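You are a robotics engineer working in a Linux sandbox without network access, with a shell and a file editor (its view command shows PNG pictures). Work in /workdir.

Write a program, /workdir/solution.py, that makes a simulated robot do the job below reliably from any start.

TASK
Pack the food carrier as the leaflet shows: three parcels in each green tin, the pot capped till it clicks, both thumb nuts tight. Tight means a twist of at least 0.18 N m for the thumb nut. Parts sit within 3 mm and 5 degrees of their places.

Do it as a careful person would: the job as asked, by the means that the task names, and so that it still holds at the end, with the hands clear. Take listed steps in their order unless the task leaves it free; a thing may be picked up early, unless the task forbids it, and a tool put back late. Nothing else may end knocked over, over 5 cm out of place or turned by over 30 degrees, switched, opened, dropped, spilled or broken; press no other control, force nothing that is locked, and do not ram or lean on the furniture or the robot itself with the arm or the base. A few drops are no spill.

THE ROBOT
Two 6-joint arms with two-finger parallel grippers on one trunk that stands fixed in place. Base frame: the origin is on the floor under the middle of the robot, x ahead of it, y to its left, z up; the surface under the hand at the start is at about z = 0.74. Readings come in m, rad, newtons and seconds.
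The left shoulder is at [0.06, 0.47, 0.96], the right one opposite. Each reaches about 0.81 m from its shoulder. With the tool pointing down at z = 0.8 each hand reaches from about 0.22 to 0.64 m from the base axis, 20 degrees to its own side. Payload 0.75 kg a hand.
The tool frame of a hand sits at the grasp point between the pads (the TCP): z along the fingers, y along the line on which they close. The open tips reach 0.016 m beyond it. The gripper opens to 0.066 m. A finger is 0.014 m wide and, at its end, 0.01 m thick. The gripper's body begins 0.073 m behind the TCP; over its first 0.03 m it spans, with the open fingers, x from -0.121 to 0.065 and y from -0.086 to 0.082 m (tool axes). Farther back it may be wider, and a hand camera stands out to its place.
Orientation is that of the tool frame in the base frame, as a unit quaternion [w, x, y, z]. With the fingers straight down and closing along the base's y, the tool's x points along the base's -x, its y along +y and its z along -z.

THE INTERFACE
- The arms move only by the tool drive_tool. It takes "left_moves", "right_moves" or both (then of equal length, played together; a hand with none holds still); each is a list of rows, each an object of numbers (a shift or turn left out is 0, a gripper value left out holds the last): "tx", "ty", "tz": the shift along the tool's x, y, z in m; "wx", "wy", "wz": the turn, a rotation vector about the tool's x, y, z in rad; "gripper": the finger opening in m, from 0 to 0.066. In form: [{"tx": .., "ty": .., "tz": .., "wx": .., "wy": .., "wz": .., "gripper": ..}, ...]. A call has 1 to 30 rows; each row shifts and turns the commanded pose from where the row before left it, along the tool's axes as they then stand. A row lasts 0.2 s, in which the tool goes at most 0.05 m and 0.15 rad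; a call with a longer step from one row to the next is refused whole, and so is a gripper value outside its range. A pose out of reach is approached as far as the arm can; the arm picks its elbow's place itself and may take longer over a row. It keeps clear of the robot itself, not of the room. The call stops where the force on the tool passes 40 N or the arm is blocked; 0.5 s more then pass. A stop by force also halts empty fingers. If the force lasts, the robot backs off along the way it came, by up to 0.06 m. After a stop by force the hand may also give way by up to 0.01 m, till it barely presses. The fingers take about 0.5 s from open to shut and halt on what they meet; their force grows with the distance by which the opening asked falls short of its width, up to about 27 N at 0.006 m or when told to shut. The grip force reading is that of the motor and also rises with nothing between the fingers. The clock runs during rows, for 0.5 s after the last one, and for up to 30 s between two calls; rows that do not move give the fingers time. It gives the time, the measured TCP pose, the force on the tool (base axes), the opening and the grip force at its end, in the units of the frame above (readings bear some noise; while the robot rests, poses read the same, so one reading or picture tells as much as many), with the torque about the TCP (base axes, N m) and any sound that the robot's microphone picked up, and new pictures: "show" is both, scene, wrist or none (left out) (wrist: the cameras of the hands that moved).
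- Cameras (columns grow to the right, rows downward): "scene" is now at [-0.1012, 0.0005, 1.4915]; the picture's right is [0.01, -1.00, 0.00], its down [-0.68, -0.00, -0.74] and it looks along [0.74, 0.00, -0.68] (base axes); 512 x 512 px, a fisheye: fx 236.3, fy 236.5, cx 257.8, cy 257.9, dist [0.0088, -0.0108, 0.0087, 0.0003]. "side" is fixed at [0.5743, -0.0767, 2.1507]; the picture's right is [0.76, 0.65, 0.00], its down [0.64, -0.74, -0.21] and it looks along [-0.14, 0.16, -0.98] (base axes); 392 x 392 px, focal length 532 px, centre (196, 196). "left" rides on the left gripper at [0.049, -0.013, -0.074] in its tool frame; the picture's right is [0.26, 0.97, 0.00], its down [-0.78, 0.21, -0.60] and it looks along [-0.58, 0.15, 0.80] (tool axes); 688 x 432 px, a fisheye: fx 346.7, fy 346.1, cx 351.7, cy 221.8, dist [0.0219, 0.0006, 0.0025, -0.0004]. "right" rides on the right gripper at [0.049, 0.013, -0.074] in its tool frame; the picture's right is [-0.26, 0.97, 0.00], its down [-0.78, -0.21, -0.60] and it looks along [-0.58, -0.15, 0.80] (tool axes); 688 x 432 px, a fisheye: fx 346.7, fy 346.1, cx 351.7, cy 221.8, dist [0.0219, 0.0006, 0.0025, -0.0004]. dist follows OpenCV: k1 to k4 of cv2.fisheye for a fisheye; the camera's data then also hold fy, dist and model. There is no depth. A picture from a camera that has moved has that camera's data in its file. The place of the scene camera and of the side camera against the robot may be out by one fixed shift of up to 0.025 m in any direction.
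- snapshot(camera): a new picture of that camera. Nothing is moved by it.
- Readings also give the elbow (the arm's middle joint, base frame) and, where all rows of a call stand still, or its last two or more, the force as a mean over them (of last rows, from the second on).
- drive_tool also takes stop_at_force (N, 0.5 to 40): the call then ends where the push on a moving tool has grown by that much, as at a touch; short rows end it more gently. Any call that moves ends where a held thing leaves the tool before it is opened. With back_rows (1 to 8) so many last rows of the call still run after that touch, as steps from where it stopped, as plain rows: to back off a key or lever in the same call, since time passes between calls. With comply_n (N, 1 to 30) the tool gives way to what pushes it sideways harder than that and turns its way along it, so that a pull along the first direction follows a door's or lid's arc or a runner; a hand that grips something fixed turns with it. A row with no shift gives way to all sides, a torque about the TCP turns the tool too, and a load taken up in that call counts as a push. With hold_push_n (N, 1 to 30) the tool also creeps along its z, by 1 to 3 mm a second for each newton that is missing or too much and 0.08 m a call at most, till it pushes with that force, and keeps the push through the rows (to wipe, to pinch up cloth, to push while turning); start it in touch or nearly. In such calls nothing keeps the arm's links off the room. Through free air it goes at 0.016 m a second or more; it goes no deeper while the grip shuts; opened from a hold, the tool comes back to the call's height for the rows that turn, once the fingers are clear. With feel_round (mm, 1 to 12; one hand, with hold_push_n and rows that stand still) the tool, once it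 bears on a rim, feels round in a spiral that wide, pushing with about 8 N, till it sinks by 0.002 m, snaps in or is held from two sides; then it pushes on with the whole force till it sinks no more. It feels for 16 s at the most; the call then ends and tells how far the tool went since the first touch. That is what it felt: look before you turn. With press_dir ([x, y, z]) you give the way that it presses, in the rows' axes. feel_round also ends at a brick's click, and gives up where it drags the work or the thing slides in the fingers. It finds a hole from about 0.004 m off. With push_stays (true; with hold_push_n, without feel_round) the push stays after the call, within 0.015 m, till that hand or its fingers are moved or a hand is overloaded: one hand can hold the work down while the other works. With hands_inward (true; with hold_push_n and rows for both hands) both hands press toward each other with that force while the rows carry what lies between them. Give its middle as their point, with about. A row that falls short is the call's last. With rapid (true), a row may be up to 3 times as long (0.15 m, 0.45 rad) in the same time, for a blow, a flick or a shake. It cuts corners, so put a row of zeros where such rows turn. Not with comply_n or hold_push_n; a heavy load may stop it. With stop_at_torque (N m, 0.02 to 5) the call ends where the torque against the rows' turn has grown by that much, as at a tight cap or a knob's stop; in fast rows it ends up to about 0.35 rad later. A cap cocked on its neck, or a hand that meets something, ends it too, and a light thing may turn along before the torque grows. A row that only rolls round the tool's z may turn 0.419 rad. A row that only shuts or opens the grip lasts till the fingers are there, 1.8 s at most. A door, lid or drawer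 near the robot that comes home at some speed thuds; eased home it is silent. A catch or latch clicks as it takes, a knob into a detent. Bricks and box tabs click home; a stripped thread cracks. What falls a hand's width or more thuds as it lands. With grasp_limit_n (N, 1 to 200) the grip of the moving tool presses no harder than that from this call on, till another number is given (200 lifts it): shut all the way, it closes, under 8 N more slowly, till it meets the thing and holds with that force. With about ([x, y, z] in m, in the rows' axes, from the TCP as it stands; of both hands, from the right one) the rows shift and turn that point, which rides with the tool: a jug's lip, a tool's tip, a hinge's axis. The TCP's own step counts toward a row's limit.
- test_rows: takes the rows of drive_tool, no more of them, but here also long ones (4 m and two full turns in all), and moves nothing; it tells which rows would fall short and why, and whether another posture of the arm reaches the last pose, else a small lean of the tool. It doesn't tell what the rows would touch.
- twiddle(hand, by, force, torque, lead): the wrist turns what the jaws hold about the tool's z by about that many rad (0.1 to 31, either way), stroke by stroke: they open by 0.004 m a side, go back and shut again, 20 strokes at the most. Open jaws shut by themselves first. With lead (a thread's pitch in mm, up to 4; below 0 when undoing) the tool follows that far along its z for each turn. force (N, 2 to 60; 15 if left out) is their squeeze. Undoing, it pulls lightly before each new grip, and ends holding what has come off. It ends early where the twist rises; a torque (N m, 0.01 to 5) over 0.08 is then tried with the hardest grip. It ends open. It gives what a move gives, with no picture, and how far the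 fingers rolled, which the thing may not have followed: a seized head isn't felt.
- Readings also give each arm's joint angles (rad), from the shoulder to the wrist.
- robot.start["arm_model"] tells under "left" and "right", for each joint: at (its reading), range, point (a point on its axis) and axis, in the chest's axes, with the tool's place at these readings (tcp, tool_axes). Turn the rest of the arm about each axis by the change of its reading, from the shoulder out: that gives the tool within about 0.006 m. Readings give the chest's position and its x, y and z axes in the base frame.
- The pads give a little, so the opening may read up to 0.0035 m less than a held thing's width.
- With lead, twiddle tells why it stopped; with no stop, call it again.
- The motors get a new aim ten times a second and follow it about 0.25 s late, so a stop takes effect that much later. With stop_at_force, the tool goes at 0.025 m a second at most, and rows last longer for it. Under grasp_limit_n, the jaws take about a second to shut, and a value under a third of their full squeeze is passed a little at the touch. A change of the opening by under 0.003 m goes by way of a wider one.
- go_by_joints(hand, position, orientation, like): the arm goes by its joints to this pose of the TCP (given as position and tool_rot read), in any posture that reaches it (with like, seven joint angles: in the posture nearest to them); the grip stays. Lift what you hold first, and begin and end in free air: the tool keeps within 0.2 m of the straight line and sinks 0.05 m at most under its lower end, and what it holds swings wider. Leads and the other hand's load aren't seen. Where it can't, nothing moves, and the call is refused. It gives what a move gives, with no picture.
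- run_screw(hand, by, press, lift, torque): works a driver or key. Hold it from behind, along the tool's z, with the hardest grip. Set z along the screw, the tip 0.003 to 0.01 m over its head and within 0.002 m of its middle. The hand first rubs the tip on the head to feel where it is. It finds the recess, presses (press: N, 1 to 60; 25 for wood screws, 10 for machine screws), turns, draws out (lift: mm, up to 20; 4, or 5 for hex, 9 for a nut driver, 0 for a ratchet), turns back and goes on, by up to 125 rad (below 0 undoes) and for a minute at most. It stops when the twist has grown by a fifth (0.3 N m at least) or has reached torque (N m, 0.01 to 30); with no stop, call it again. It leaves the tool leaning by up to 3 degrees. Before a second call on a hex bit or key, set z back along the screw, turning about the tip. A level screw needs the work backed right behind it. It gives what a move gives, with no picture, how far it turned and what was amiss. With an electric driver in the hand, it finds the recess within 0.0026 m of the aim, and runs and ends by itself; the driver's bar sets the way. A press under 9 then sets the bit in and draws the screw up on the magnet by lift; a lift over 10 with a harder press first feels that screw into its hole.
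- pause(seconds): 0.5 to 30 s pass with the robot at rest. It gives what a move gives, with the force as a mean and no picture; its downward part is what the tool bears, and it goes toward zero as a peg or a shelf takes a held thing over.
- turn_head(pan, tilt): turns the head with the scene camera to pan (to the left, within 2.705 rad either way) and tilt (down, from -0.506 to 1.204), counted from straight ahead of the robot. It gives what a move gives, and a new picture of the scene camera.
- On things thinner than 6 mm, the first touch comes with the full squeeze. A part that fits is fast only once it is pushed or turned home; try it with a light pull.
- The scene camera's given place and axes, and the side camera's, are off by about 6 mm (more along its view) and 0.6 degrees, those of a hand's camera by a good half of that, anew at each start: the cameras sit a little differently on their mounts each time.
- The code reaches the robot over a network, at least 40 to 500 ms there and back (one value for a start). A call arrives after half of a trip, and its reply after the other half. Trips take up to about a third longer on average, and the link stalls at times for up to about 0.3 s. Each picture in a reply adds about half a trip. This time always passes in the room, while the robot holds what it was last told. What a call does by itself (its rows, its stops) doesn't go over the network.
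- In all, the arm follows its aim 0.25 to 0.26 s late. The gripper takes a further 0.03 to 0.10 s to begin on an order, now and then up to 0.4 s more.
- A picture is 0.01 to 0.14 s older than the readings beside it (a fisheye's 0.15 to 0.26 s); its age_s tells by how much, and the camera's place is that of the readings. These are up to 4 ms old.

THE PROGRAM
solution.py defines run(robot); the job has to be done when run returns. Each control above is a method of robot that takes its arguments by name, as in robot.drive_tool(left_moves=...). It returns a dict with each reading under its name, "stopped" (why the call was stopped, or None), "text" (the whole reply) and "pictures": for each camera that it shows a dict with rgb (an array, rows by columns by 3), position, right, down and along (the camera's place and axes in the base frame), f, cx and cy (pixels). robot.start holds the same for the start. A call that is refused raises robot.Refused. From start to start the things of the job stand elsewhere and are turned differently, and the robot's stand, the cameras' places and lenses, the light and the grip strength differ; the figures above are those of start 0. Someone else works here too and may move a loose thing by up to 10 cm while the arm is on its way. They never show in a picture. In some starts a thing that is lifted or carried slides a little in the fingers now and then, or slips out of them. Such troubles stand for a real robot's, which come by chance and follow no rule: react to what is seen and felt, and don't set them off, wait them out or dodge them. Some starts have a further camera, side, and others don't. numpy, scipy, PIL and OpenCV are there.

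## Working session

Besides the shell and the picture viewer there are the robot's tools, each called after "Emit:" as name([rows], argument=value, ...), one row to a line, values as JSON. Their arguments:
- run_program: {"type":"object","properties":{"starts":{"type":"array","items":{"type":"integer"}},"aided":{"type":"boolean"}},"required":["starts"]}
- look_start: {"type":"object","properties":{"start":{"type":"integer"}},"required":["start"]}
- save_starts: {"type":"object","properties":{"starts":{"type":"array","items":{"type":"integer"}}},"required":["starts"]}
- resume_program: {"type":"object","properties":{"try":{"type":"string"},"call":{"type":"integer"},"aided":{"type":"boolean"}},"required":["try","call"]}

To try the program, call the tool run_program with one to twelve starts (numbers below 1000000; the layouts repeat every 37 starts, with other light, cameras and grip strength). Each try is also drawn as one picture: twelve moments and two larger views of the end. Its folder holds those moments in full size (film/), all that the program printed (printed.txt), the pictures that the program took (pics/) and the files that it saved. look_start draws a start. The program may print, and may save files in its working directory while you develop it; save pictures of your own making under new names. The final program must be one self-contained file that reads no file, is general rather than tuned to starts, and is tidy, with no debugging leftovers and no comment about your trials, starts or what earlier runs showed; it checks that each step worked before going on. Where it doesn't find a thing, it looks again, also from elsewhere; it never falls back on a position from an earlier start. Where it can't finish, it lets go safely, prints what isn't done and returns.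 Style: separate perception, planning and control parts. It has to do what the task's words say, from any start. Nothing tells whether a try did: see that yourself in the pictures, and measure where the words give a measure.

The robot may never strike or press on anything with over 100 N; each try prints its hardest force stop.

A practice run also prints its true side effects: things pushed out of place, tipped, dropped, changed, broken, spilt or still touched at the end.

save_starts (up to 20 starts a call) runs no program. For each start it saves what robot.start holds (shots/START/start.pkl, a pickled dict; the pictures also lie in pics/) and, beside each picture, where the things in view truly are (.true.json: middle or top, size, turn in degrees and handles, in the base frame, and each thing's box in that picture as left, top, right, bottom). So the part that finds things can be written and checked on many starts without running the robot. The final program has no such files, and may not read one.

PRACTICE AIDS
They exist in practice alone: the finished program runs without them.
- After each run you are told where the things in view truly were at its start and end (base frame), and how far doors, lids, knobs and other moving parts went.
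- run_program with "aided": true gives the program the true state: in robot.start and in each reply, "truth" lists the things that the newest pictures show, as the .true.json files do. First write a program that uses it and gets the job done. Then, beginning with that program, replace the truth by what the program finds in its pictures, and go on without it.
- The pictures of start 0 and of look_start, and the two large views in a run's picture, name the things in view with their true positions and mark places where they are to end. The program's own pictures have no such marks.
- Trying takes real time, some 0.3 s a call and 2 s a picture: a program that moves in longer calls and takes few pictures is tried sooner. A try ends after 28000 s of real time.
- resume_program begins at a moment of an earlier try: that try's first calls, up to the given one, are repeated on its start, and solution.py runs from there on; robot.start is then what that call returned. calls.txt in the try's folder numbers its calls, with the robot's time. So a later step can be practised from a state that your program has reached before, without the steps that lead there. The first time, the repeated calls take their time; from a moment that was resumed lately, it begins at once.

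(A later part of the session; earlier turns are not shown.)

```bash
            self.set_down(self.planner.resting_place(arm.name, thing, self.grip, self.room(thing), self.free_spots(thing)))
        else:
            self.held = None
            if arm.opening > 1 * MM and arm.squeeze > 5:
                arm.grip(min(arm.opening + 6 * MM, WIDEST_OPENING))
            self.rise(50 * MM)

    # ---- Work with shut fingertips

    def poise(self, thing, point):
        """Brings the shut fingertips just over a point on a thing. Returns the pose in which they would touch it."""
        tool = self.planner.touch(self.arm.name, point, self.room(thing, point))[1]
        self.travel(raised(tool, 30 * MM), opening=0.0)
        self.move(raised(tool, 10 * MM), pace=0.4)
        self.settle(raised(tool, 10 * MM), 1.5 * MM)
        return tool

    def press(self, thing, point):
        """Presses ever harder on a point of a thing till it clicks."""
        arm, clicks, tool = self.arm, self.arm.clicks, self.poise(thing, point)
        for depth in np.array([4, 7, 10, 13]) * MM:
            arm.move(raised(tool, -depth), pace=0.15)
            if arm.clicks > clicks or arm.stopped:
                break
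        self.move(raised(tool, 40 * MM), pace=0.4)

    def slide(self, thing, point, shift):
        """Bears lightly on a point of a thing and draws it along."""
        arm, tool = self.arm, raised(self.poise(thing, point), -3 * MM)
        self.move(tool, pace=0.15)
        start = arm.pose[:3, 3]
        self.move(shifted(tool, shift), pace=0.2)
        for _ in range(3):
            rest = (start + shift - arm.pose[:3, 3]) * (1, 1, 0)
            if 0.5 * MM < np.linalg.norm(rest) < 5 * MM:
                arm.trim(rest)
        note_thing('slid', thing, (arm.pose[:3, 3] - start) * 1e3)  #dev
        thing.pose = shifted(thing.pose, shift)
        self.rise(40 * MM)

    def pull(self, thing, name, shift):
        """Slides a thing that is too far away to be gripped nearer."""
        self.use(name)
        self.confirm(thing, self.look_at(thing.position, 0.2, self.reach.outward(thing.position), 30 * DEG), spread_of(5, 0.3, 0.1, 5))
        note_thing('seen', thing)  #dev
        self.slide(thing, thing.position + UP * thing.kind.height, shift)
        self.find_again(thing)
E
cat > src/n_handle2.py <<'E'


# ======================================================================================
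# Control: turning a nut
# ======================================================================================

class Spanner:
    """Turns a nut that stands on its rod, by strokes of the wrist alone. The fingertips stay above the lid."""

    SWING, MOST_STROKES = 2.6, 14
    LIGHT_GRIP, FIRM_GRIP = 20, 28
    SNUG, TIGHT = 0.12, 0.21

    def __init__(self, hands, nut):
        self.hands, self.arm, self.nut, self.frame = hands, hands.arm, nut, hands.scene.frame

    @property
    def height(self):
        return self.nut.position[2] - self.frame.position[2]

    @property
    def grip_point(self):
        return np.r_[self.nut.position[:2], self.frame.position[2] + max(self.height + 5 * MM, OVER_LID_Z)]

    def find_nut(self):
        self.hands.confirm(self.nut, self.arm.look(), spread_of(2, 1.5, 0.2, 1))
        note_thing('nut', self.nut, self.height * 1e3)  #dev

    def approach(self):
        def above(height):
            return tool_down(self.grip_point + UP * (FINGERTIP_Z + height), outward)

        outward = self.hands.reach.outward(self.nut.position)
        self.hands.travel(above(25 * MM), opening=38 * MM)
        self.find_nut()
        self.hands.settle(above(20 * MM), 1.5 * MM)
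        self.hands.lower(above(2 * MM))

    def centre(self):
        off = self.grip_point - apply(self.arm.pose, (0, 0, FINGERTIP_Z))
        if np.linalg.norm(off) > 0.7 * MM:
            self.arm.trim(0.8 * off)

    def wind_back(self):
        self.arm.grip(32 * MM)
        self.centre()
        self.arm.roll_to(self.SWING)
        self.hands.check()
        self.find_nut()
        self.centre()

    def stroke(self, angle, force, step, **options):
        """Grips and turns. Returns whether a stop on torque has ended the turn."""
        arm = self.arm
        arm.grip(0.0, grasp_limit_n=force)
        if arm.opening < HANDLING[NUT].widths[0]:
            raise Trouble('the fingers missed the thumb nut')
        arm.roll_to(max(arm.aim[5] - angle, -self.SWING), step, **options)
        note('   j6', float(arm.joints[5] / DEG), 'tq', float(arm.twist * 1e3), 'sq', arm.squeeze, truths('thumb nut', 'carrier frame', 'carrier lid'))  #dev
        if 'torque' in (arm.stopped or ''):
            return True
        self.hands.check()
        return False

    def run_down(self, height):
        """Turns the nut till it is down at this height over the frame's foot, or snug."""
        for _ in range(self.MOST_STROKES):
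            self.wind_back()
            angle = 2 * np.pi * (self.height - height) / THREAD_PITCH
            if angle < 1.5 or self.stroke(angle, self.LIGHT_GRIP, 0.2, stop_at_torque=self.SNUG):
                return
        raise Trouble('the thumb nut does not go down')

    def tighten(self):
        """Turns till the twist is reached twice running. The wrist springs back after a stop, so a plain stroke comes last."""
        stops = 0
        for _ in range(self.MOST_STROKES // 2):
            self.wind_back()
            if stops == 2:
                return self.stroke(0.9, self.FIRM_GRIP, 0.07)
            stops = stops + 1 if self.stroke(1.7, self.FIRM_GRIP, 0.07, stop_at_torque=self.TIGHT) else 0
        raise Trouble('the thumb nut does not get tight')

    def leave(self):
        self.arm.hold_still()
        self.hands.let_go()
        self.arm.roll_to(0.0)
E
cat > src/n_job.py <<'E'


# ======================================================================================
# The job
# ======================================================================================

@dataclass
class Seat:
    """The place of a part on another one."""
    kind: Kind
    base: Thing
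    place: np.ndarray

    def poses(self, lift=0.0):
        return np.array([raised(self.base.pose @ self.place @ upright(0, 0, 0, yaw), lift) for yaw in HANDLING[self.kind].turns])

    def nearest(self, thing):
        return min(self.poses(), key=lambda seated: abs(difference(thing.pose, seated)[5]))

    def has(self, thing, shift, lift, angle):
        """Whether a thing is here, to within so much across, in height and in its turn."""
        step = difference(thing.pose, self.nearest(thing))
        turned = np.linalg.norm(step[3:]) if HANDLING[self.kind].turns == BOTH_WAYS else tilt_of(thing.pose)
        return np.linalg.norm(step[:2]) < shift and abs(step[2]) < lift and turned < angle


class Job:
    """The leaflet's steps. Each one checks its result, and can begin anew from whatever a mishap has left."""

    TRIES = 7

    def __init__(self, robot):
        self.scene = Scene()
        self.hands = Hands(robot, self.scene)
        self.part, self.clicks_before_cap = None, 0
        self.done = 0  #dev

    def next_part(self, kind):
        middle = self.scene.frame.position if self.scene.carrier else np.array([0.35, 0.25, TABLE_Z])
        if not any(thing.kind is kind for thing in self.scene.loose):
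            self.scene.loose.append(self.hands.search(kind, middle))
        self.part = min((thing for thing in self.scene.loose if thing.kind is kind), key=lambda thing: flat_distance(thing.position, middle))
        return self.part

    def bring(self, thing, seat, lift, height, opening, steepest=np.pi):
        """Fetches a part and holds it this high over its seat. Returns the place that it will be let go in."""
        room = Room(self.scene.ground, self.scene.tiers if thing.kind not in ROUND_PARTS else [self.scene.frame], seat.base.position)
        goal = self.hands.fetch(thing, self.hands.planner.placings(thing.kind, seat.poses(lift), room, opening, steepest))
        self.hands.travel(raised(goal @ self.hands.grip, height))
        return inverse(seat.base.pose) @ goal

    def aim(self, seat, place, height, tolerance):
        """Looks at the held part and at the carrier below it, and lines them up at this height."""
        hands = self.hands
        if self.scene.has_moved(hands.measure_held()):
            raise Trouble('the carrier is not where it was')
        note_thing('base', seat.base)  #dev
        above = raised(seat.base.pose @ place @ hands.grip, height)
        if np.linalg.norm(difference(above, hands.arm.pose)[3:]) > 12 * DEG:
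            raise Trouble(f'the {seat.kind.name} has turned in the fingers')
        hands.move(above, pace=0.25)
        hands.settle(above, tolerance)

    def review(self, thing, seat, spread):
        """Looks where a part has ended."""
        thing.pose = seat.nearest(thing)
        picture = self.hands.inspect()
        if not refit(picture, [thing], spread):
            raise Trouble(f'the {thing.kind.name} is not in its place')
        if thing.kind in ROUND_PARTS:
            self.scene.follow_rods(picture)
        note_thing('packed', thing, md(difference(thing.pose, seat.nearest(thing))))  #dev

    def accept(self, thing, seat, *tolerances):
        if not seat.has(thing, *tolerances):
            raise Trouble(f'the {thing.kind.name} does not sit right')
        self.scene.pack(thing)

    def take_frame(self):
        if not self.scene.carrier:
            self.scene.pack(self.next_part(FRAME))
        self.hands.inspect()

    def thread(self, seat, place, touch):
        """Lowers the held part's ears over the rods' tips, which they meet at this height, circling wider at each try."""
        hands, shares = self.hands, np.linspace(0, 1, 25)[1:]
        for radius in np.arange(4) * MM:
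            self.aim(seat, place, touch + 10 * MM, 0.9 * MM)
            seated, grip = seat.base.pose @ place, hands.grip
            hands.move(raised(seated @ grip, touch + 2 * MM), pace=0.2)
            circling = heading(4 * np.pi * shares) * radius * np.minimum(1, 4 * np.minimum(shares, 1 - shares))[:, None]
            hands.arm.follow([shifted(seated @ grip, shift + UP * (touch + 2 * MM - 9 * MM * share)) for share, shift in zip(shares, circling)], pace=0.05)
            hands.check()
            hands.measure_held()
            sunk = seated[2, 3] + touch - apply(hands.held.pose, RODS)[:, 2]
            note('threaded', radius * 1e3, md(difference(inverse(hands.grip), inverse(grip))), sunk * 1e3)  #dev
            if sunk.min() > 3 * MM and np.linalg.norm(difference(inverse(hands.grip), inverse(grip))[3:5]) < 2 * DEG:
                return
            hands.move(raised(seated @ grip, touch + 14 * MM), pace=0.3)
        raise Trouble(f'the {seat.kind.name} does not go over the rods')

    def stack(self, kind):
        hands, frame, z = self.hands, self.scene.frame, self.scene.next_tier_height
        thing, seat, tolerances = self.next_part(kind), Seat(kind, frame, pose(UP * z)), (3 * MM, 3 * MM, 4 * DEG)
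        if not seat.has(thing, *tolerances):
            touch = S.rod_z - z - (0 if kind is LID else S.ear_z - 6 * MM)
            place = self.bring(thing, seat, 0, touch + (20 if kind is LID else 32) * MM, 20 * MM)
            self.aim(seat, place, touch + 12 * MM, 2 * MM)
            self.thread(seat, place, touch)
            hands.move(raised(frame.pose @ place @ hands.grip, 8 * MM), pace=0.5)
            hands.arm.rebase()
            hands.move(raised(frame.pose @ place @ hands.grip, 0.5 * MM), pace=0.2)
            hands.let_go(16 * MM)
            self.review(thing, seat, spread_of(2, 1, 0.5, 2))
        self.accept(thing, seat, *tolerances)

    def lay_parcel(self, lane):
        """Beside the wall the fingers have no room at the floor, so there the parcel is let go a little higher."""
        hands, tin = self.hands, self.scene.tiers[-1]
        thing, seat = self.next_part(PARCEL), Seat(PARCEL, tin, pose((0, lane * LANE_PITCH, TIN_FLOOR_Z)))
        if not seat.has(thing, 15 * MM, 10 * MM, 25 * DEG):
            drop = 12.5 * MM if lane else 6 * MM if len(self.scene.tiers) == 2 else 3 * MM
            place = self.bring(thing, seat, drop, 45 * MM - drop, 32 * MM)
            self.aim(seat, place, 12 * MM, 2 * MM)
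            self.aim(seat, place, 8 * MM, 1 * MM)
            hands.lower(tin.pose @ place @ hands.grip)
            hands.let_go(4 * MM)
            self.review(thing, seat, spread_of(3, 0.3, 0.3, 4))
        checkpoint('laid', self)  #dev
        for _ in range(4):
            if seat.has(thing, 2.2 * MM, 3 * MM, 3.5 * DEG):
                break
            self.straighten(thing, seat)
        self.accept(thing, seat, 2.7 * MM, 3 * MM, 4.5 * DEG)

    def straighten(self, parcel, seat):
        """Slides a parcel into its place: by its middle, or if it lies askew, by the end that is farther off."""
        seated = seat.nearest(parcel)
        askew = abs(difference(parcel.pose, seated)[5]) > 3 * DEG
        spots = np.array([(x, 0, PARCEL.height) for x in ((-18 * MM, 18 * MM) if askew else (0,))])
        points, shifts = apply(parcel.pose, spots), (apply(seated, spots) - apply(parcel.pose, spots)) * (1, 1, 0)
        worst = np.linalg.norm(shifts, axis=1).argmax()
        self.hands.use('left')
        self.hands.slide(parcel, points[worst], shifts[worst])
        self.review(parcel, seat, spread_of(3, 0.3, 0.3, 4))

    def seat_pot(self):
        hands, tin = self.hands, self.scene.tiers[-1]
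        thing, seat, tolerances = self.next_part(POT), Seat(POT, tin, pose(UP * TIN_FLOOR_Z)), (2.5 * MM, 3.5 * MM, 4 * DEG)
        if not seat.has(thing, *tolerances):
            place = self.bring(thing, seat, 0.5 * MM, 45 * MM, 57 * MM, 21 * DEG)
            self.aim(seat, place, 18 * MM, 2 * MM)
            self.aim(seat, place, 14 * MM, 0.9 * MM)
            hands.move(tin.pose @ place @ hands.grip, pace=0.2)
            hands.let_go(10 * MM)
            self.review(thing, seat, spread_of(3, 2, 1, 1))
        self.accept(thing, seat, *tolerances)
        self.clicks_before_cap = hands.arms['left'].clicks

    def cap_pot(self):
        def has_clicked():
            return hands.arms['left'].clicks > self.clicks_before_cap

        hands, pot = self.hands, self.scene.carrier[-1]
        thing, seat = self.next_part(CAP), Seat(CAP, pot, pose(UP * CAP_SEAT_Z))
        if not seat.has(thing, 3 * MM, 6 * MM, 8 * DEG) and not has_clicked():
            place = self.bring(thing, seat, 0, 40 * MM, 64 * MM, 21 * DEG)
            self.aim(seat, place, 20 * MM, 2 * MM)
            self.aim(seat, place, 16 * MM, 0.9 * MM)
            hands.move(raised(pot.pose @ place @ hands.grip, 3 * MM), pace=0.15)
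            hands.let_go(10 * MM)
            self.review(thing, seat, spread_of(3, 3, 3, 1))
        if not has_clicked():
            if not seat.has(thing, 4 * MM, 8 * MM, 12 * DEG):
                raise Trouble('the cap lies askew on the pot')
            hands.use('left')
            hands.press(thing, apply(thing.pose, UP * CAP.height))
            self.review(thing, seat, spread_of(3, 3, 1, 1))
        if not has_clicked():
            raise Trouble('the cap did not click')
        self.scene.pack(thing)

    def start_nut(self, rod, height):
        """Puts a nut on a rod and turns it down to this height."""
        hands, frame = self.hands, self.scene.frame
        thing, seat = self.next_part(NUT), Seat(NUT, frame, pose(rod + UP * NUT_START_Z))
        if seat.has(thing, 6 * MM, 9 * MM, 10 * DEG):
            hands.use('left')
            spanner = Spanner(hands, thing)
            spanner.approach()
        else:
            place = self.bring(thing, seat, 0, 41 * MM, 36 * MM, 1 * DEG)
            self.aim(seat, place, 38 * MM, 2 * MM)
            self.aim(seat, place, 11 * MM, 0.7 * MM)
            hands.move(raised(frame.pose @ place @ hands.grip, -1.5 * MM), pace=0.1)
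            hands.measure_held()
            if not seat.has(thing, 2.5 * MM, 2.5 * MM, 6 * DEG):
                raise Trouble('the thumb nut did not go onto its rod')
            spanner, hands.held = Spanner(hands, thing), None
            hands.arm.rebase()
            spanner.stroke(np.pi, spanner.LIGHT_GRIP, 0.3, stop_at_torque=spanner.SNUG)
        spanner.run_down(height)
        spanner.leave()
        thing.pose = frame.pose @ pose(rod + UP * spanner.height)
        self.scene.pack(thing)

    def tighten(self, rod):
        hands, frame = self.hands, self.scene.frame
        hands.inspect()
        thing = min((thing for thing in self.scene.carrier if thing.kind is NUT), key=lambda nut: flat_distance(nut.position, apply(frame.pose, rod)))
        thing.pose = at_height(frame.pose @ pose(rod), thing.position[2])
        spanner = Spanner(hands, thing)
        spanner.approach()
        if spanner.height > NUT_SEAT_Z + 1 * MM:
            spanner.run_down(ALL_THE_WAY)
        spanner.tighten()
        if spanner.height > NUT_SEAT_Z + 2.5 * MM:
            raise Trouble('the thumb nut binds above the lid')
        spanner.leave()

    def steps(self):
        """The first nut waits a little short of the lid, which would tip if only one of its ears were held down."""
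        do = functools.partial
        parcels = [(f'a parcel in its {name} lane', do(self.lay_parcel, lane)) for name, lane in (('middle', 0), ('second', -1), ('third', 1))]
        return [('finding the frame', self.take_frame),
                ('the first green tin', do(self.stack, GREEN_TIN)), *parcels,
                ('the second green tin', do(self.stack, GREEN_TIN)), *parcels,
                ('the yellow tin', do(self.stack, SAUCE_TIN)), ('the pot', self.seat_pot), ('the cap', self.cap_pot), ('the lid', do(self.stack, LID)),
                ('the first thumb nut', do(self.start_nut, RODS[0], NUT_SEAT_Z + 2.5 * MM)), ('a look at the carrier', self.hands.inspect),
                ('the second thumb nut', do(self.start_nut, RODS[1], ALL_THE_WAY)),
                ('tightening the first nut', do(self.tighten, RODS[0])), ('tightening the second nut', do(self.tighten, RODS[1]))]

    def recover(self):
        """Frees the hand, and finds the carrier and the part in work anew."""
        self.hands.come_free()
        if self.scene.carrier and flat_distance(self.hands.arm.pose[:3, 3], self.scene.frame.position) < 0.2 or self.near_carrier:
            self.hands.inspect()
        if self.part in self.scene.loose:
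            self.hands.find_again(self.part)

    def attempt(self, step):
        for tried in range(1, self.TRIES + 1):
            try:
                if tried > 1:
                    self.recover()
                return step()
            except Trouble as trouble:
                note('TROUBLE', trouble)  #dev
                if tried == self.TRIES:
                    raise

    def work(self):
        steps = self.steps()
        del steps[:self.done]  #dev
        try:
            if not self.scene.ground:
                self.attempt(self.hands.survey)
            while steps:
                checkpoint(f'step {self.done}', self)  #dev
                self.attempt(steps[0][1])
                del steps[0]
                self.done += 1  #dev
            print('The carrier is packed: the cap has clicked and both thumb nuts are tight.')
        except (Trouble, Missing) as trouble:
            print(f'Stopped, since {trouble}. Not done: {", ".join(name for name, _ in steps)}.')
            with contextlib.suppress(Trouble):
                self.hands.come_free()
        with contextlib.suppress(Trouble):
            self.hands.park()


def run(robot):
    Job(robot).work()
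E
python3 - <<'E'
s=open('/workdir/src/a_head.py').read()
s=s.replace("import functools","import contextlib\nimport functools").replace("dataclass, field","dataclass")
open('/workdir/src/a_head.py','w').write(s)
s=open('/workdir/src/l_plan.py').read()
s=s.replace("    RELAY_COST = 3.0\n","    RELAY_COST, HIGH_COST = 3.0, 18.0\n")
s=s.replace('''        """Where a held thing can be set down, or None."""''','''        """Where a held thing can best be set down."""''')
s=s.replace("return rests[costs.argmin()] if np.isfinite(costs).any() else None","return rests[costs.argmin()]")
s=s.replace('''        (grips, costs), best = grips_of(thing.kind), (np.inf, None)
        for name, reach in self.reaches.items():''','''        (grips, costs), best = grips_of(thing.kind), (np.inf, None)
        for name, reach in self.reaches.items() if thing.kind in (PARCEL, CAP, NUT) else ():''')
open('/workdir/src/l_plan.py','w').write(s)
s=open('/workdir/src/b_dims.py').read()
s+="ALL_THE_WAY = NUT_SEAT_Z - 5 * MM\n"
open('/workdir/src/b_dims.py','w').write(s)
s=open('/workdir/src/n_job.py').read()
s=s.replace('''        self.hands.come_free()
        if self.scene.carrier and flat_distance(self.hands.arm.pose[:3, 3], self.scene.frame.position) < 0.2 or self.near_carrier:
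            self.hands.inspect()
        if self.part in self.scene.loose:
            self.hands.find_again(self.part)
''','''        at_carrier = self.scene.carrier and flat_distance(self.hands.arm.pose[:3, 3], self.scene.frame.position) < 0.15
        self.hands.come_free()
        if self.part in self.scene.loose:
            self.hands.find_again(self.part)
        if at_carrier:
            self.hands.inspect()
''')
open('/workdir/src/n_job.py','w').write(s)
s=open('/workdir/dev/layouts.py').read()
s=s.replace("        if not trs: out+=","""        if not trs or trs[0].cost>18:
            pull=h.planner.pull(thing,h.room(thing,thing.position),sc.ground)
            if pull: out+=f'PULL{pull[0][0]}{np.linalg.norm(pull[1])*1e3:.0f}^'+f"{tilt_of(h.planner.touch(pull[0],thing.position+UP*0.017,h.room(thing))[1])/DEG:.0f}"; thing.pose=shifted(thing.pose,pull[1]); continue
        if not trs: out+=""").replace("for k in range(4)","for k in range(5)")
open('/workdir/dev/layouts.py','w').write(s)
E
export OMP_NUM_THREADS=1 OPENBLAS_NUM_THREADS=1; (python3 dev/layouts.py $(seq 0 18) > /tmp/l1.txt 2>&1 &  python3 dev/layouts.py $(seq 19 36) > /tmp/l2.txt 2>&1; wait); cat /tmp/l1.txt /tmp/l2.txt
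```

```text
0 2s 
1 3s par:D34! par:PULLl40^0D8
2 6s par:D24! par:PULLl40^25PULLr40^0PULLl40^25PULLr40^0PULLl40^25LOOP par:PULLr120^30r7D4 lid:l10^41D0
3 6s par:PULLr40^20PULLl40^10PULLr40^20PULLl40^10PULLr40^20LOOP par:PULLl40^0D3 thu:r10^40D4
4 2s par:PULLr40^15D7 lid:D9^41
5 1s thu:r9^35D3
6 2s par:PULLl40^0D3 par:PULLl40^0D3 par:PULLr100^25r6D3
7 2s par:PULLr120^0D5 par:D7^35
8 7s par:PULLr40^15PULLr40^5PULLl40^10PULLl40^5PULLr40^15LOOP lid:D4^31
9 10s par:PULLr40^0l10^30D3 par:PULLr40^0l8D3 par:r26!D3 lid:r8^31D1 thu:PULLr40^5r8D4 thu:PULLr40^0PULLr40^0PULLr40^0PULLr40^0r17!LOOP
10 2s par:PULLl40^5D3 par:r9^35D3 par:PULLr120^40r8D3 thu:r8^30D3
11 7s par:l17!^40D3 par:PULLl40^30PULLr40^0PULLl40^30PULLr40^0PULLl40^30LOOP par:PULLr40^5r7D4 lid:D9^41 thu:r18!l7D3 thu:PULLr40^0r18!l8D3
12 7s par:PULLr40^10PULLr40^5PULLl40^15PULLr40^5PULLl40^15LOOP par:PULLl40^15D3 par:PULLr40^10D3 lid:D4^31
13 3s par:PULLl40^5PULLl40^0D3 par:PULLl40^15D1 par:PULLr100^25r6D3
14 2s par:D22! par:PULLl40^0D3
15 2s par:PULLr160^40r4D0 par:PULLr140^35r6D3 thu:r8^30D3
16 2s 
17 5s par:PULLr40^0PULLr40^0D6 par:PULLr40^5D4
18 4s par:PULLl40^0D3 par:PULLr40^40PULLl40^0D6 par:PULLl40^0D9 thu:l8^30D4
19 7s par:D33! par:PULLl40^15PULLr40^0PULLl40^15PULLr40^5PULLl40^15LOOP
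20 3s par:D33! par:PULLl40^0l15^30D0
21 8s par:D33! par:PULLr40^10D3 par:PULLl40^15PULLr40^0PULLl40^20PULLr40^0PULLl40^20LOOP par:PULLr40^5D4
22 4s par:PULLr40^0PULLl120^40r4D0 lid:r7^31D1
23 2s par:PULLr140^40r12D3 thu:r8^30D3 thu:r9^35D3
24 2s par:r8^30D3 thu:r7^30D2
25 4s par:PULLr40^0r6D3 lid:r8^40D1
26 2s par:D34! par:D33!
27 7s par:l15!D3 par:PULLr40^5PULLl40^10PULLr40^5PULLl40^10r14LOOP par:PULLl60^35D6 lid:D7^40
28 4s par:PULLl40^5l12D2 lid:D8^44
29 2s par:D23! thu:r8^30D3
30 5s par:PULLl40^5PULLl40^0D6
31 8s par:PULLr40^10D2 par:PULLl40^0PULLr40^0PULLl40^0PULLr40^0PULLl40^20LOOP par:PULLr40^0D5
32 6s par:PULLr40^5PULLr40^0PULLl40^25PULLr40^0PULLl40^25LOOP par:PULLr40^15D7 lid:l10^41D0 thu:r10^35D4
33 3s par:PULLl40^0D9 par:PULLl40^10D10 par:PULLr80^20r6D3
34 2s lid:r9^40D1 thu:r8^30D3
35 3s par:PULLl40^5D3 par:PULLl60^5D8
36 4s par:D23! par:PULLl40^15D9
```

```bash
cd /workdir && wc -l src/* && cat src/l_plan.py
```

```text
   108 src/a_head.py
    60 src/b_dims.py
   139 src/c_pictures.py
   150 src/d_outlines.py
   190 src/e_fit.py
   135 src/f_detect.py
   110 src/g_chart.py
    82 src/g_ground.py
   149 src/g_track.py
    77 src/k_chain.py
   188 src/l_plan.py
   197 src/l_room.py
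   148 src/m_arm.py
   310 src/n_handle.py
    87 src/n_handle2.py
   274 src/n_job.py
  2404 total


# ======================================================================================
# Planning: grips, views and relays
# ======================================================================================

ANY_YAW = tuple(np.arange(0, 360, 15) * DEG)
BOTH_WAYS = (0.0, np.pi)
FINGERTIP_Z, PAD_X = 16 * MM, 3.5 * MM
FINGERTIP = np.array([6 * MM, 0, FINGERTIP_Z])


@dataclass(frozen=True)
class Handling:
    """How a kind of part is gripped. A hold is (x, y, yaw, cost); the turns are those that leave the part the same."""
    holds: tuple
    turns: tuple
    tips: float
    opening: float
    widths: tuple
    force: float
    easy_pitch: float = 30 * DEG
    rolls: tuple = (0.0,)
    pad_x: float = PAD_X


def wall_holds(angles):
    """On a tin's wall at these angles from the ear behind the hand, with the tool's y toward the tin's middle."""
    return tuple((*heading(ear + angle * DEG)[:2] * 64.5 * MM, ear + (angle + 90) * DEG, ((angle - 90) / 45) ** 2)
                 for angle in angles for ear in BOTH_WAYS)


def middle_holds(yaws, offsets=(0.0,)):
    return tuple((x, 0.0, yaw, (x / (14 * MM)) ** 2) for yaw in yaws for x in offsets)


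TIN_HANDLING = Handling(wall_holds(range(35, 120, 10)), BOTH_WAYS, 13 * MM, 28 * MM, (1.5 * MM, 7 * MM), 200, 15 * DEG)
HANDLING = {
    GREEN_TIN: TIN_HANDLING,
    SAUCE_TIN: TIN_HANDLING,
    LID: Handling(middle_holds(BOTH_WAYS), BOTH_WAYS, 29 * MM, 34 * MM, (4 * MM, 18 * MM), 200, 25 * DEG, tuple(np.arange(-30, 31, 10) * DEG)),
    PARCEL: Handling(middle_holds(BOTH_WAYS, np.arange(-15, 16, 5) * MM), BOTH_WAYS, 6 * MM, 42 * MM, (20 * MM, 33 * MM), 15),
    POT: Handling(middle_holds(ANY_YAW), ANY_YAW, 11 * MM, 64 * MM, (38 * MM, 51 * MM), 15, 20 * DEG),
    CAP: Handling(middle_holds(ANY_YAW), ANY_YAW, 1.2 * MM, 66 * MM, (49 * MM, 58 * MM), 200, 15 * DEG),
    NUT: Handling(middle_holds(ANY_YAW), ANY_YAW, 6 * MM, 42 * MM, (20 * MM, 28 * MM), 20, pad_x=1 * MM),
}


@functools.cache
def grips_of(kind):
    """The tool's poses on a part, in the part's axes, and the cost of each."""
    way, grips, costs = HANDLING[kind], [], []
    tips = np.array(list(itertools.product((-2 * MM, 9 * MM), (-way.opening / 2, way.opening / 2), [FINGERTIP_Z])))
    for (x, y, yaw, cost), pitch, roll in itertools.product(way.holds, np.arange(-35, 51, 5) * DEG, way.rolls):
        tool = pose(rotation=turn(heading(yaw) * roll)) @ tool_down((0, 0, 0), yaw, pitch)
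        pad, heights = apply(tool, (way.pad_x, 0, FINGERTIP_Z - 4 * MM)), apply(tool, tips)[:, 2]
        grips.append(shifted(tool, (x - pad[0], y - pad[1], max(way.tips - heights.mean(), min(way.tips, 2.5 * MM) - heights.min()))))
        costs.append(cost + (pitch / way.easy_pitch) ** 2 + (roll / (15 * DEG)) ** 2)
    return np.array(grips), np.array(costs)


@dataclass
class Transfer:
    """Which arm takes a thing with which grip, and where the thing is to go."""
    cost: float
    arm: str
    grip: np.ndarray
    goal: np.ndarray
    is_relay: bool = False


class Planner:
    """Chooses grips, spots to pass things on, and camera poses."""

    RELAY_COST, HIGH_COST = 3.0, 18.0

    def __init__(self, cameras):
        self.cameras = cameras
        self.reaches = {name: Reach(camera.chain) for name, camera in cameras.items()}

    def hidden_ear(self, grips):
        """For each grip on a tin, by how many pixels the ear behind the hand lies outside the left camera's picture."""
        camera = self.cameras['left']
        ears = np.array([apply(inverse(grip @ camera.mount.pose), (np.sign(grip[0, 0]) * S.rod_x, 0, S.ear_z)) for grip in grips])
        pixels = camera.lens.pixels(ears)
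        return np.maximum(20 - pixels, pixels + 20 - camera.lens.size).max(1).clip(0)

    def strain(self, name, tools):
        """The strain at these poses and a little above them."""
        reach = self.reaches[name]
        return np.maximum(reach.strain(tools), reach.strain(tools + pose(UP * 60 * MM) - np.eye(4)))

    def with_crowding(self, name, tools, costs, room, opening, beyond=2.0):
        """Adds a cost for coming near obstacles. Poses that cost so much more than the best one are ruled out."""
        total, order = np.full(len(tools), np.inf), np.argsort(costs)
        order = order[np.isfinite(costs[order])]
        for first in range(0, min(len(order), 2400), 200):
            chosen = order[first:first + 200]
            if costs[chosen[0]] > total.min() + beyond:
                break
            gaps = room.gaps(points_of(self.reaches[name], tools[chosen], hand_points(name, opening)))
            total[chosen] = costs[chosen] + np.where(gaps > 0, 8 * np.exp(-gaps / (4 * MM)), 20 - gaps / MM)
        return total

    def cheapest(self, tools, costs, room, opening):
        """For each row of the left tool's poses, the cost and the index of the one that is best, crowding included."""
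        rows, best = np.arange(len(tools))[:, None], np.argsort(costs, 1)[:, :3]
        totals = self.with_crowding('left', tools[rows, best].reshape(-1, 4, 4), costs[rows, best].ravel(), room, opening, np.inf).reshape(best.shape)
        return totals.min(1), best[rows[:, 0], totals.argmin(1)]

    def placings(self, kind, goals, room, opening, steepest):
        """For each grip of the left hand, the cost of the best way to put a part at one of these goals, and that goal."""
        grips, costs = grips_of(kind)
        if kind in TINS:
            costs = costs + (self.hidden_ear(grips) / (60 if kind is GREEN_TIN else 4)) ** 2
        tools, costs = goals @ grips[:, None], np.where(np.arccos(-grips[:, 2, 2].clip(-1, 1)) < steepest, costs, np.inf)
        totals, best = self.cheapest(tools, costs[:, None] + self.strain('left', tools), room, opening)
        return totals, goals[best]

    def transfers(self, thing, placings, room, spots):
        """Ways to bring a thing to its goal or nearer to it, the best first."""
        way, (grips, costs), (placing_costs, goals) = HANDLING[thing.kind], grips_of(thing.kind), placings
        tools = thing.pose @ grips
        direct = self.with_crowding('left', tools, self.strain('left', tools) + placing_costs, room, way.opening)
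        found = [Transfer(direct[k], 'left', grips[k], goals[k]) for k in np.argsort(direct)[:12]]
        if direct.min() > self.RELAY_COST + placing_costs.min():
            rests, onward = self.rests(thing, spots, placing_costs, room)
            for name in self.reaches:
                picks = self.with_crowding(name, tools, self.strain(name, tools) + costs, room, way.opening)
                chosen = np.argsort(picks)[:80]
                pairs = (rests[:, None] @ grips[chosen]).reshape(-1, 4, 4)
                totals = self.strain(name, pairs) + (onward[:, None] + picks[chosen] + self.RELAY_COST).ravel()
                totals = self.with_crowding(name, pairs, totals, room, way.opening)
                found += [Transfer(totals[k], name, grips[chosen[k % len(chosen)]], rests[k // len(chosen)], True) for k in np.argsort(totals)[:240:24]]
        return sorted((transfer for transfer in found if np.isfinite(transfer.cost)), key=lambda transfer: transfer.cost)

    def rests(self, thing, spots, placing_costs, room):
        """Poses in which a thing could wait for the left hand, and what it would cost from each."""
        left = self.reaches['left'].shoulder
        spots = spots[flat_distance(spots, left) < flat_distance(thing.position, left) + 20 * MM]
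        spots = spots[np.argsort(flat_distance(spots, thing.position) + 8 * np.maximum(flat_distance(spots, left) - 0.52, 0))]
        spots = np.vstack([spots[:60:3], spots[np.argsort(flat_distance(spots, thing.position) + flat_distance(spots, self.reaches['right'].shoulder)
                                                          + 2.5 * flat_distance(spots, left).clip(0.52))][:120:4]])
        rests = np.array([upright(*spot, yaw_of(thing.pose) + yaw) for spot in spots for yaw in np.arange(0, 360, 30) * DEG]).reshape(-1, 4, 4)
        usable = np.argsort(placing_costs)[:60]
        tools = rests[:, None] @ grips_of(thing.kind)[0][usable]
        onward = self.cheapest(tools, self.strain('left', tools) + placing_costs[usable], room, HANDLING[thing.kind].opening)[0]
        return rests, np.minimum(onward, placing_costs.min() + 8 + 60 * (flat_distance(rests[:, :3, 3], left) - 0.5).clip(0))

    def resting_place(self, name, thing, grip, room, spots):
        """Where a held thing can best be set down."""
        spots = spots[np.argsort(flat_distance(spots, thing.position))][:300:3]
        rests = np.array([upright(*spot, yaw) for spot in spots for yaw in ANY_YAW[::2]]).reshape(-1, 4, 4)
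        costs = self.strain(name, rests @ grip) + flat_distance(rests[:, :3, 3], thing.position) / 0.1
        costs = self.with_crowding(name, rests @ grip, costs, room, HANDLING[thing.kind].opening)
        return rests[costs.argmin()]

    def touch(self, name, point, room):
        """The cost and the pose of the best way to put a hand's shut fingertips on a point from above."""
        outward = self.reaches[name].outward(point)
        angles = np.array(list(itertools.product(np.arange(-90, 91, 15), np.arange(0, 46, 5)))) * DEG
        tools = np.array([tool_down(point, outward + swing, pitch) @ pose(-FINGERTIP) for swing, pitch in angles])
        costs = self.strain(name, tools) + (angles[:, 0] / (60 * DEG)) ** 2 + (angles[:, 1] / (20 * DEG)) ** 2
        costs = self.with_crowding(name, tools, costs, room, 0.0)
        return costs.min(), tools[costs.argmin()]

    def pull(self, thing, room, ground):
        """The arm that can slide a thing to where it is easier to grip, and the shift; None if there is no such way."""
        (grips, costs), best = grips_of(thing.kind), (np.inf, None)
        for name, reach in self.reaches.items() if thing.kind in (PARCEL, CAP, NUT) else ():
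            effort = self.touch(name, thing.position + UP * thing.kind.height, room)[0]
            for swing, length in itertools.product(np.arange(-45, 46, 15) * DEG, np.arange(40, 181, 20) * MM):
                shift = -length * heading(reach.outward(thing.position) + swing)
                way = apply(thing.pose, foot_points(thing.kind)) + shift * np.linspace(0.2, 1, 12)[:, None, None]
                if np.isfinite(effort) and ground.is_flat(way).all() and room.gaps(way + UP * 2 * MM).min() > 3 * MM:
                    cost = effort + length / 0.05 + min(20, (self.strain(name, shifted(thing.pose, shift) @ grips) + costs).min())
                    best = min(best, (cost, (name, shift)), key=lambda entry: entry[0])
        return best[1]

    def views(self, name, room, point, distance, yaw, aside=18 * DEG):
        """A few poses from which a hand's camera sees a point from this distance and about along this yaw, the best first."""
        sight = self.cameras[name].mount.pose[:3, 3] * (1, 0.5, 1) + distance * np.array([-np.sin(aside), 0, np.cos(aside)])
        angles = np.array(list(itertools.product(np.arange(-180, 180, 15), np.arange(-15, 51, 5)))) * DEG
        tools = np.array([tool_down(point, yaw + swing, pitch) @ pose(-sight) for swing, pitch in angles])
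        costs = self.reaches[name].strain(tools) + (angles[:, 0] / (50 * DEG)) ** 2 + (angles[:, 1] / (20 * DEG) + 0.5) ** 2
        gaps = room.gaps(points_of(self.reaches[name], tools, hand_points(name, WIDEST_OPENING)))
        costs += np.where(gaps > 15 * MM, 0, np.inf)
        return [tools[k] for k in np.argsort(costs)[:40:10] if np.isfinite(costs[k])]
```

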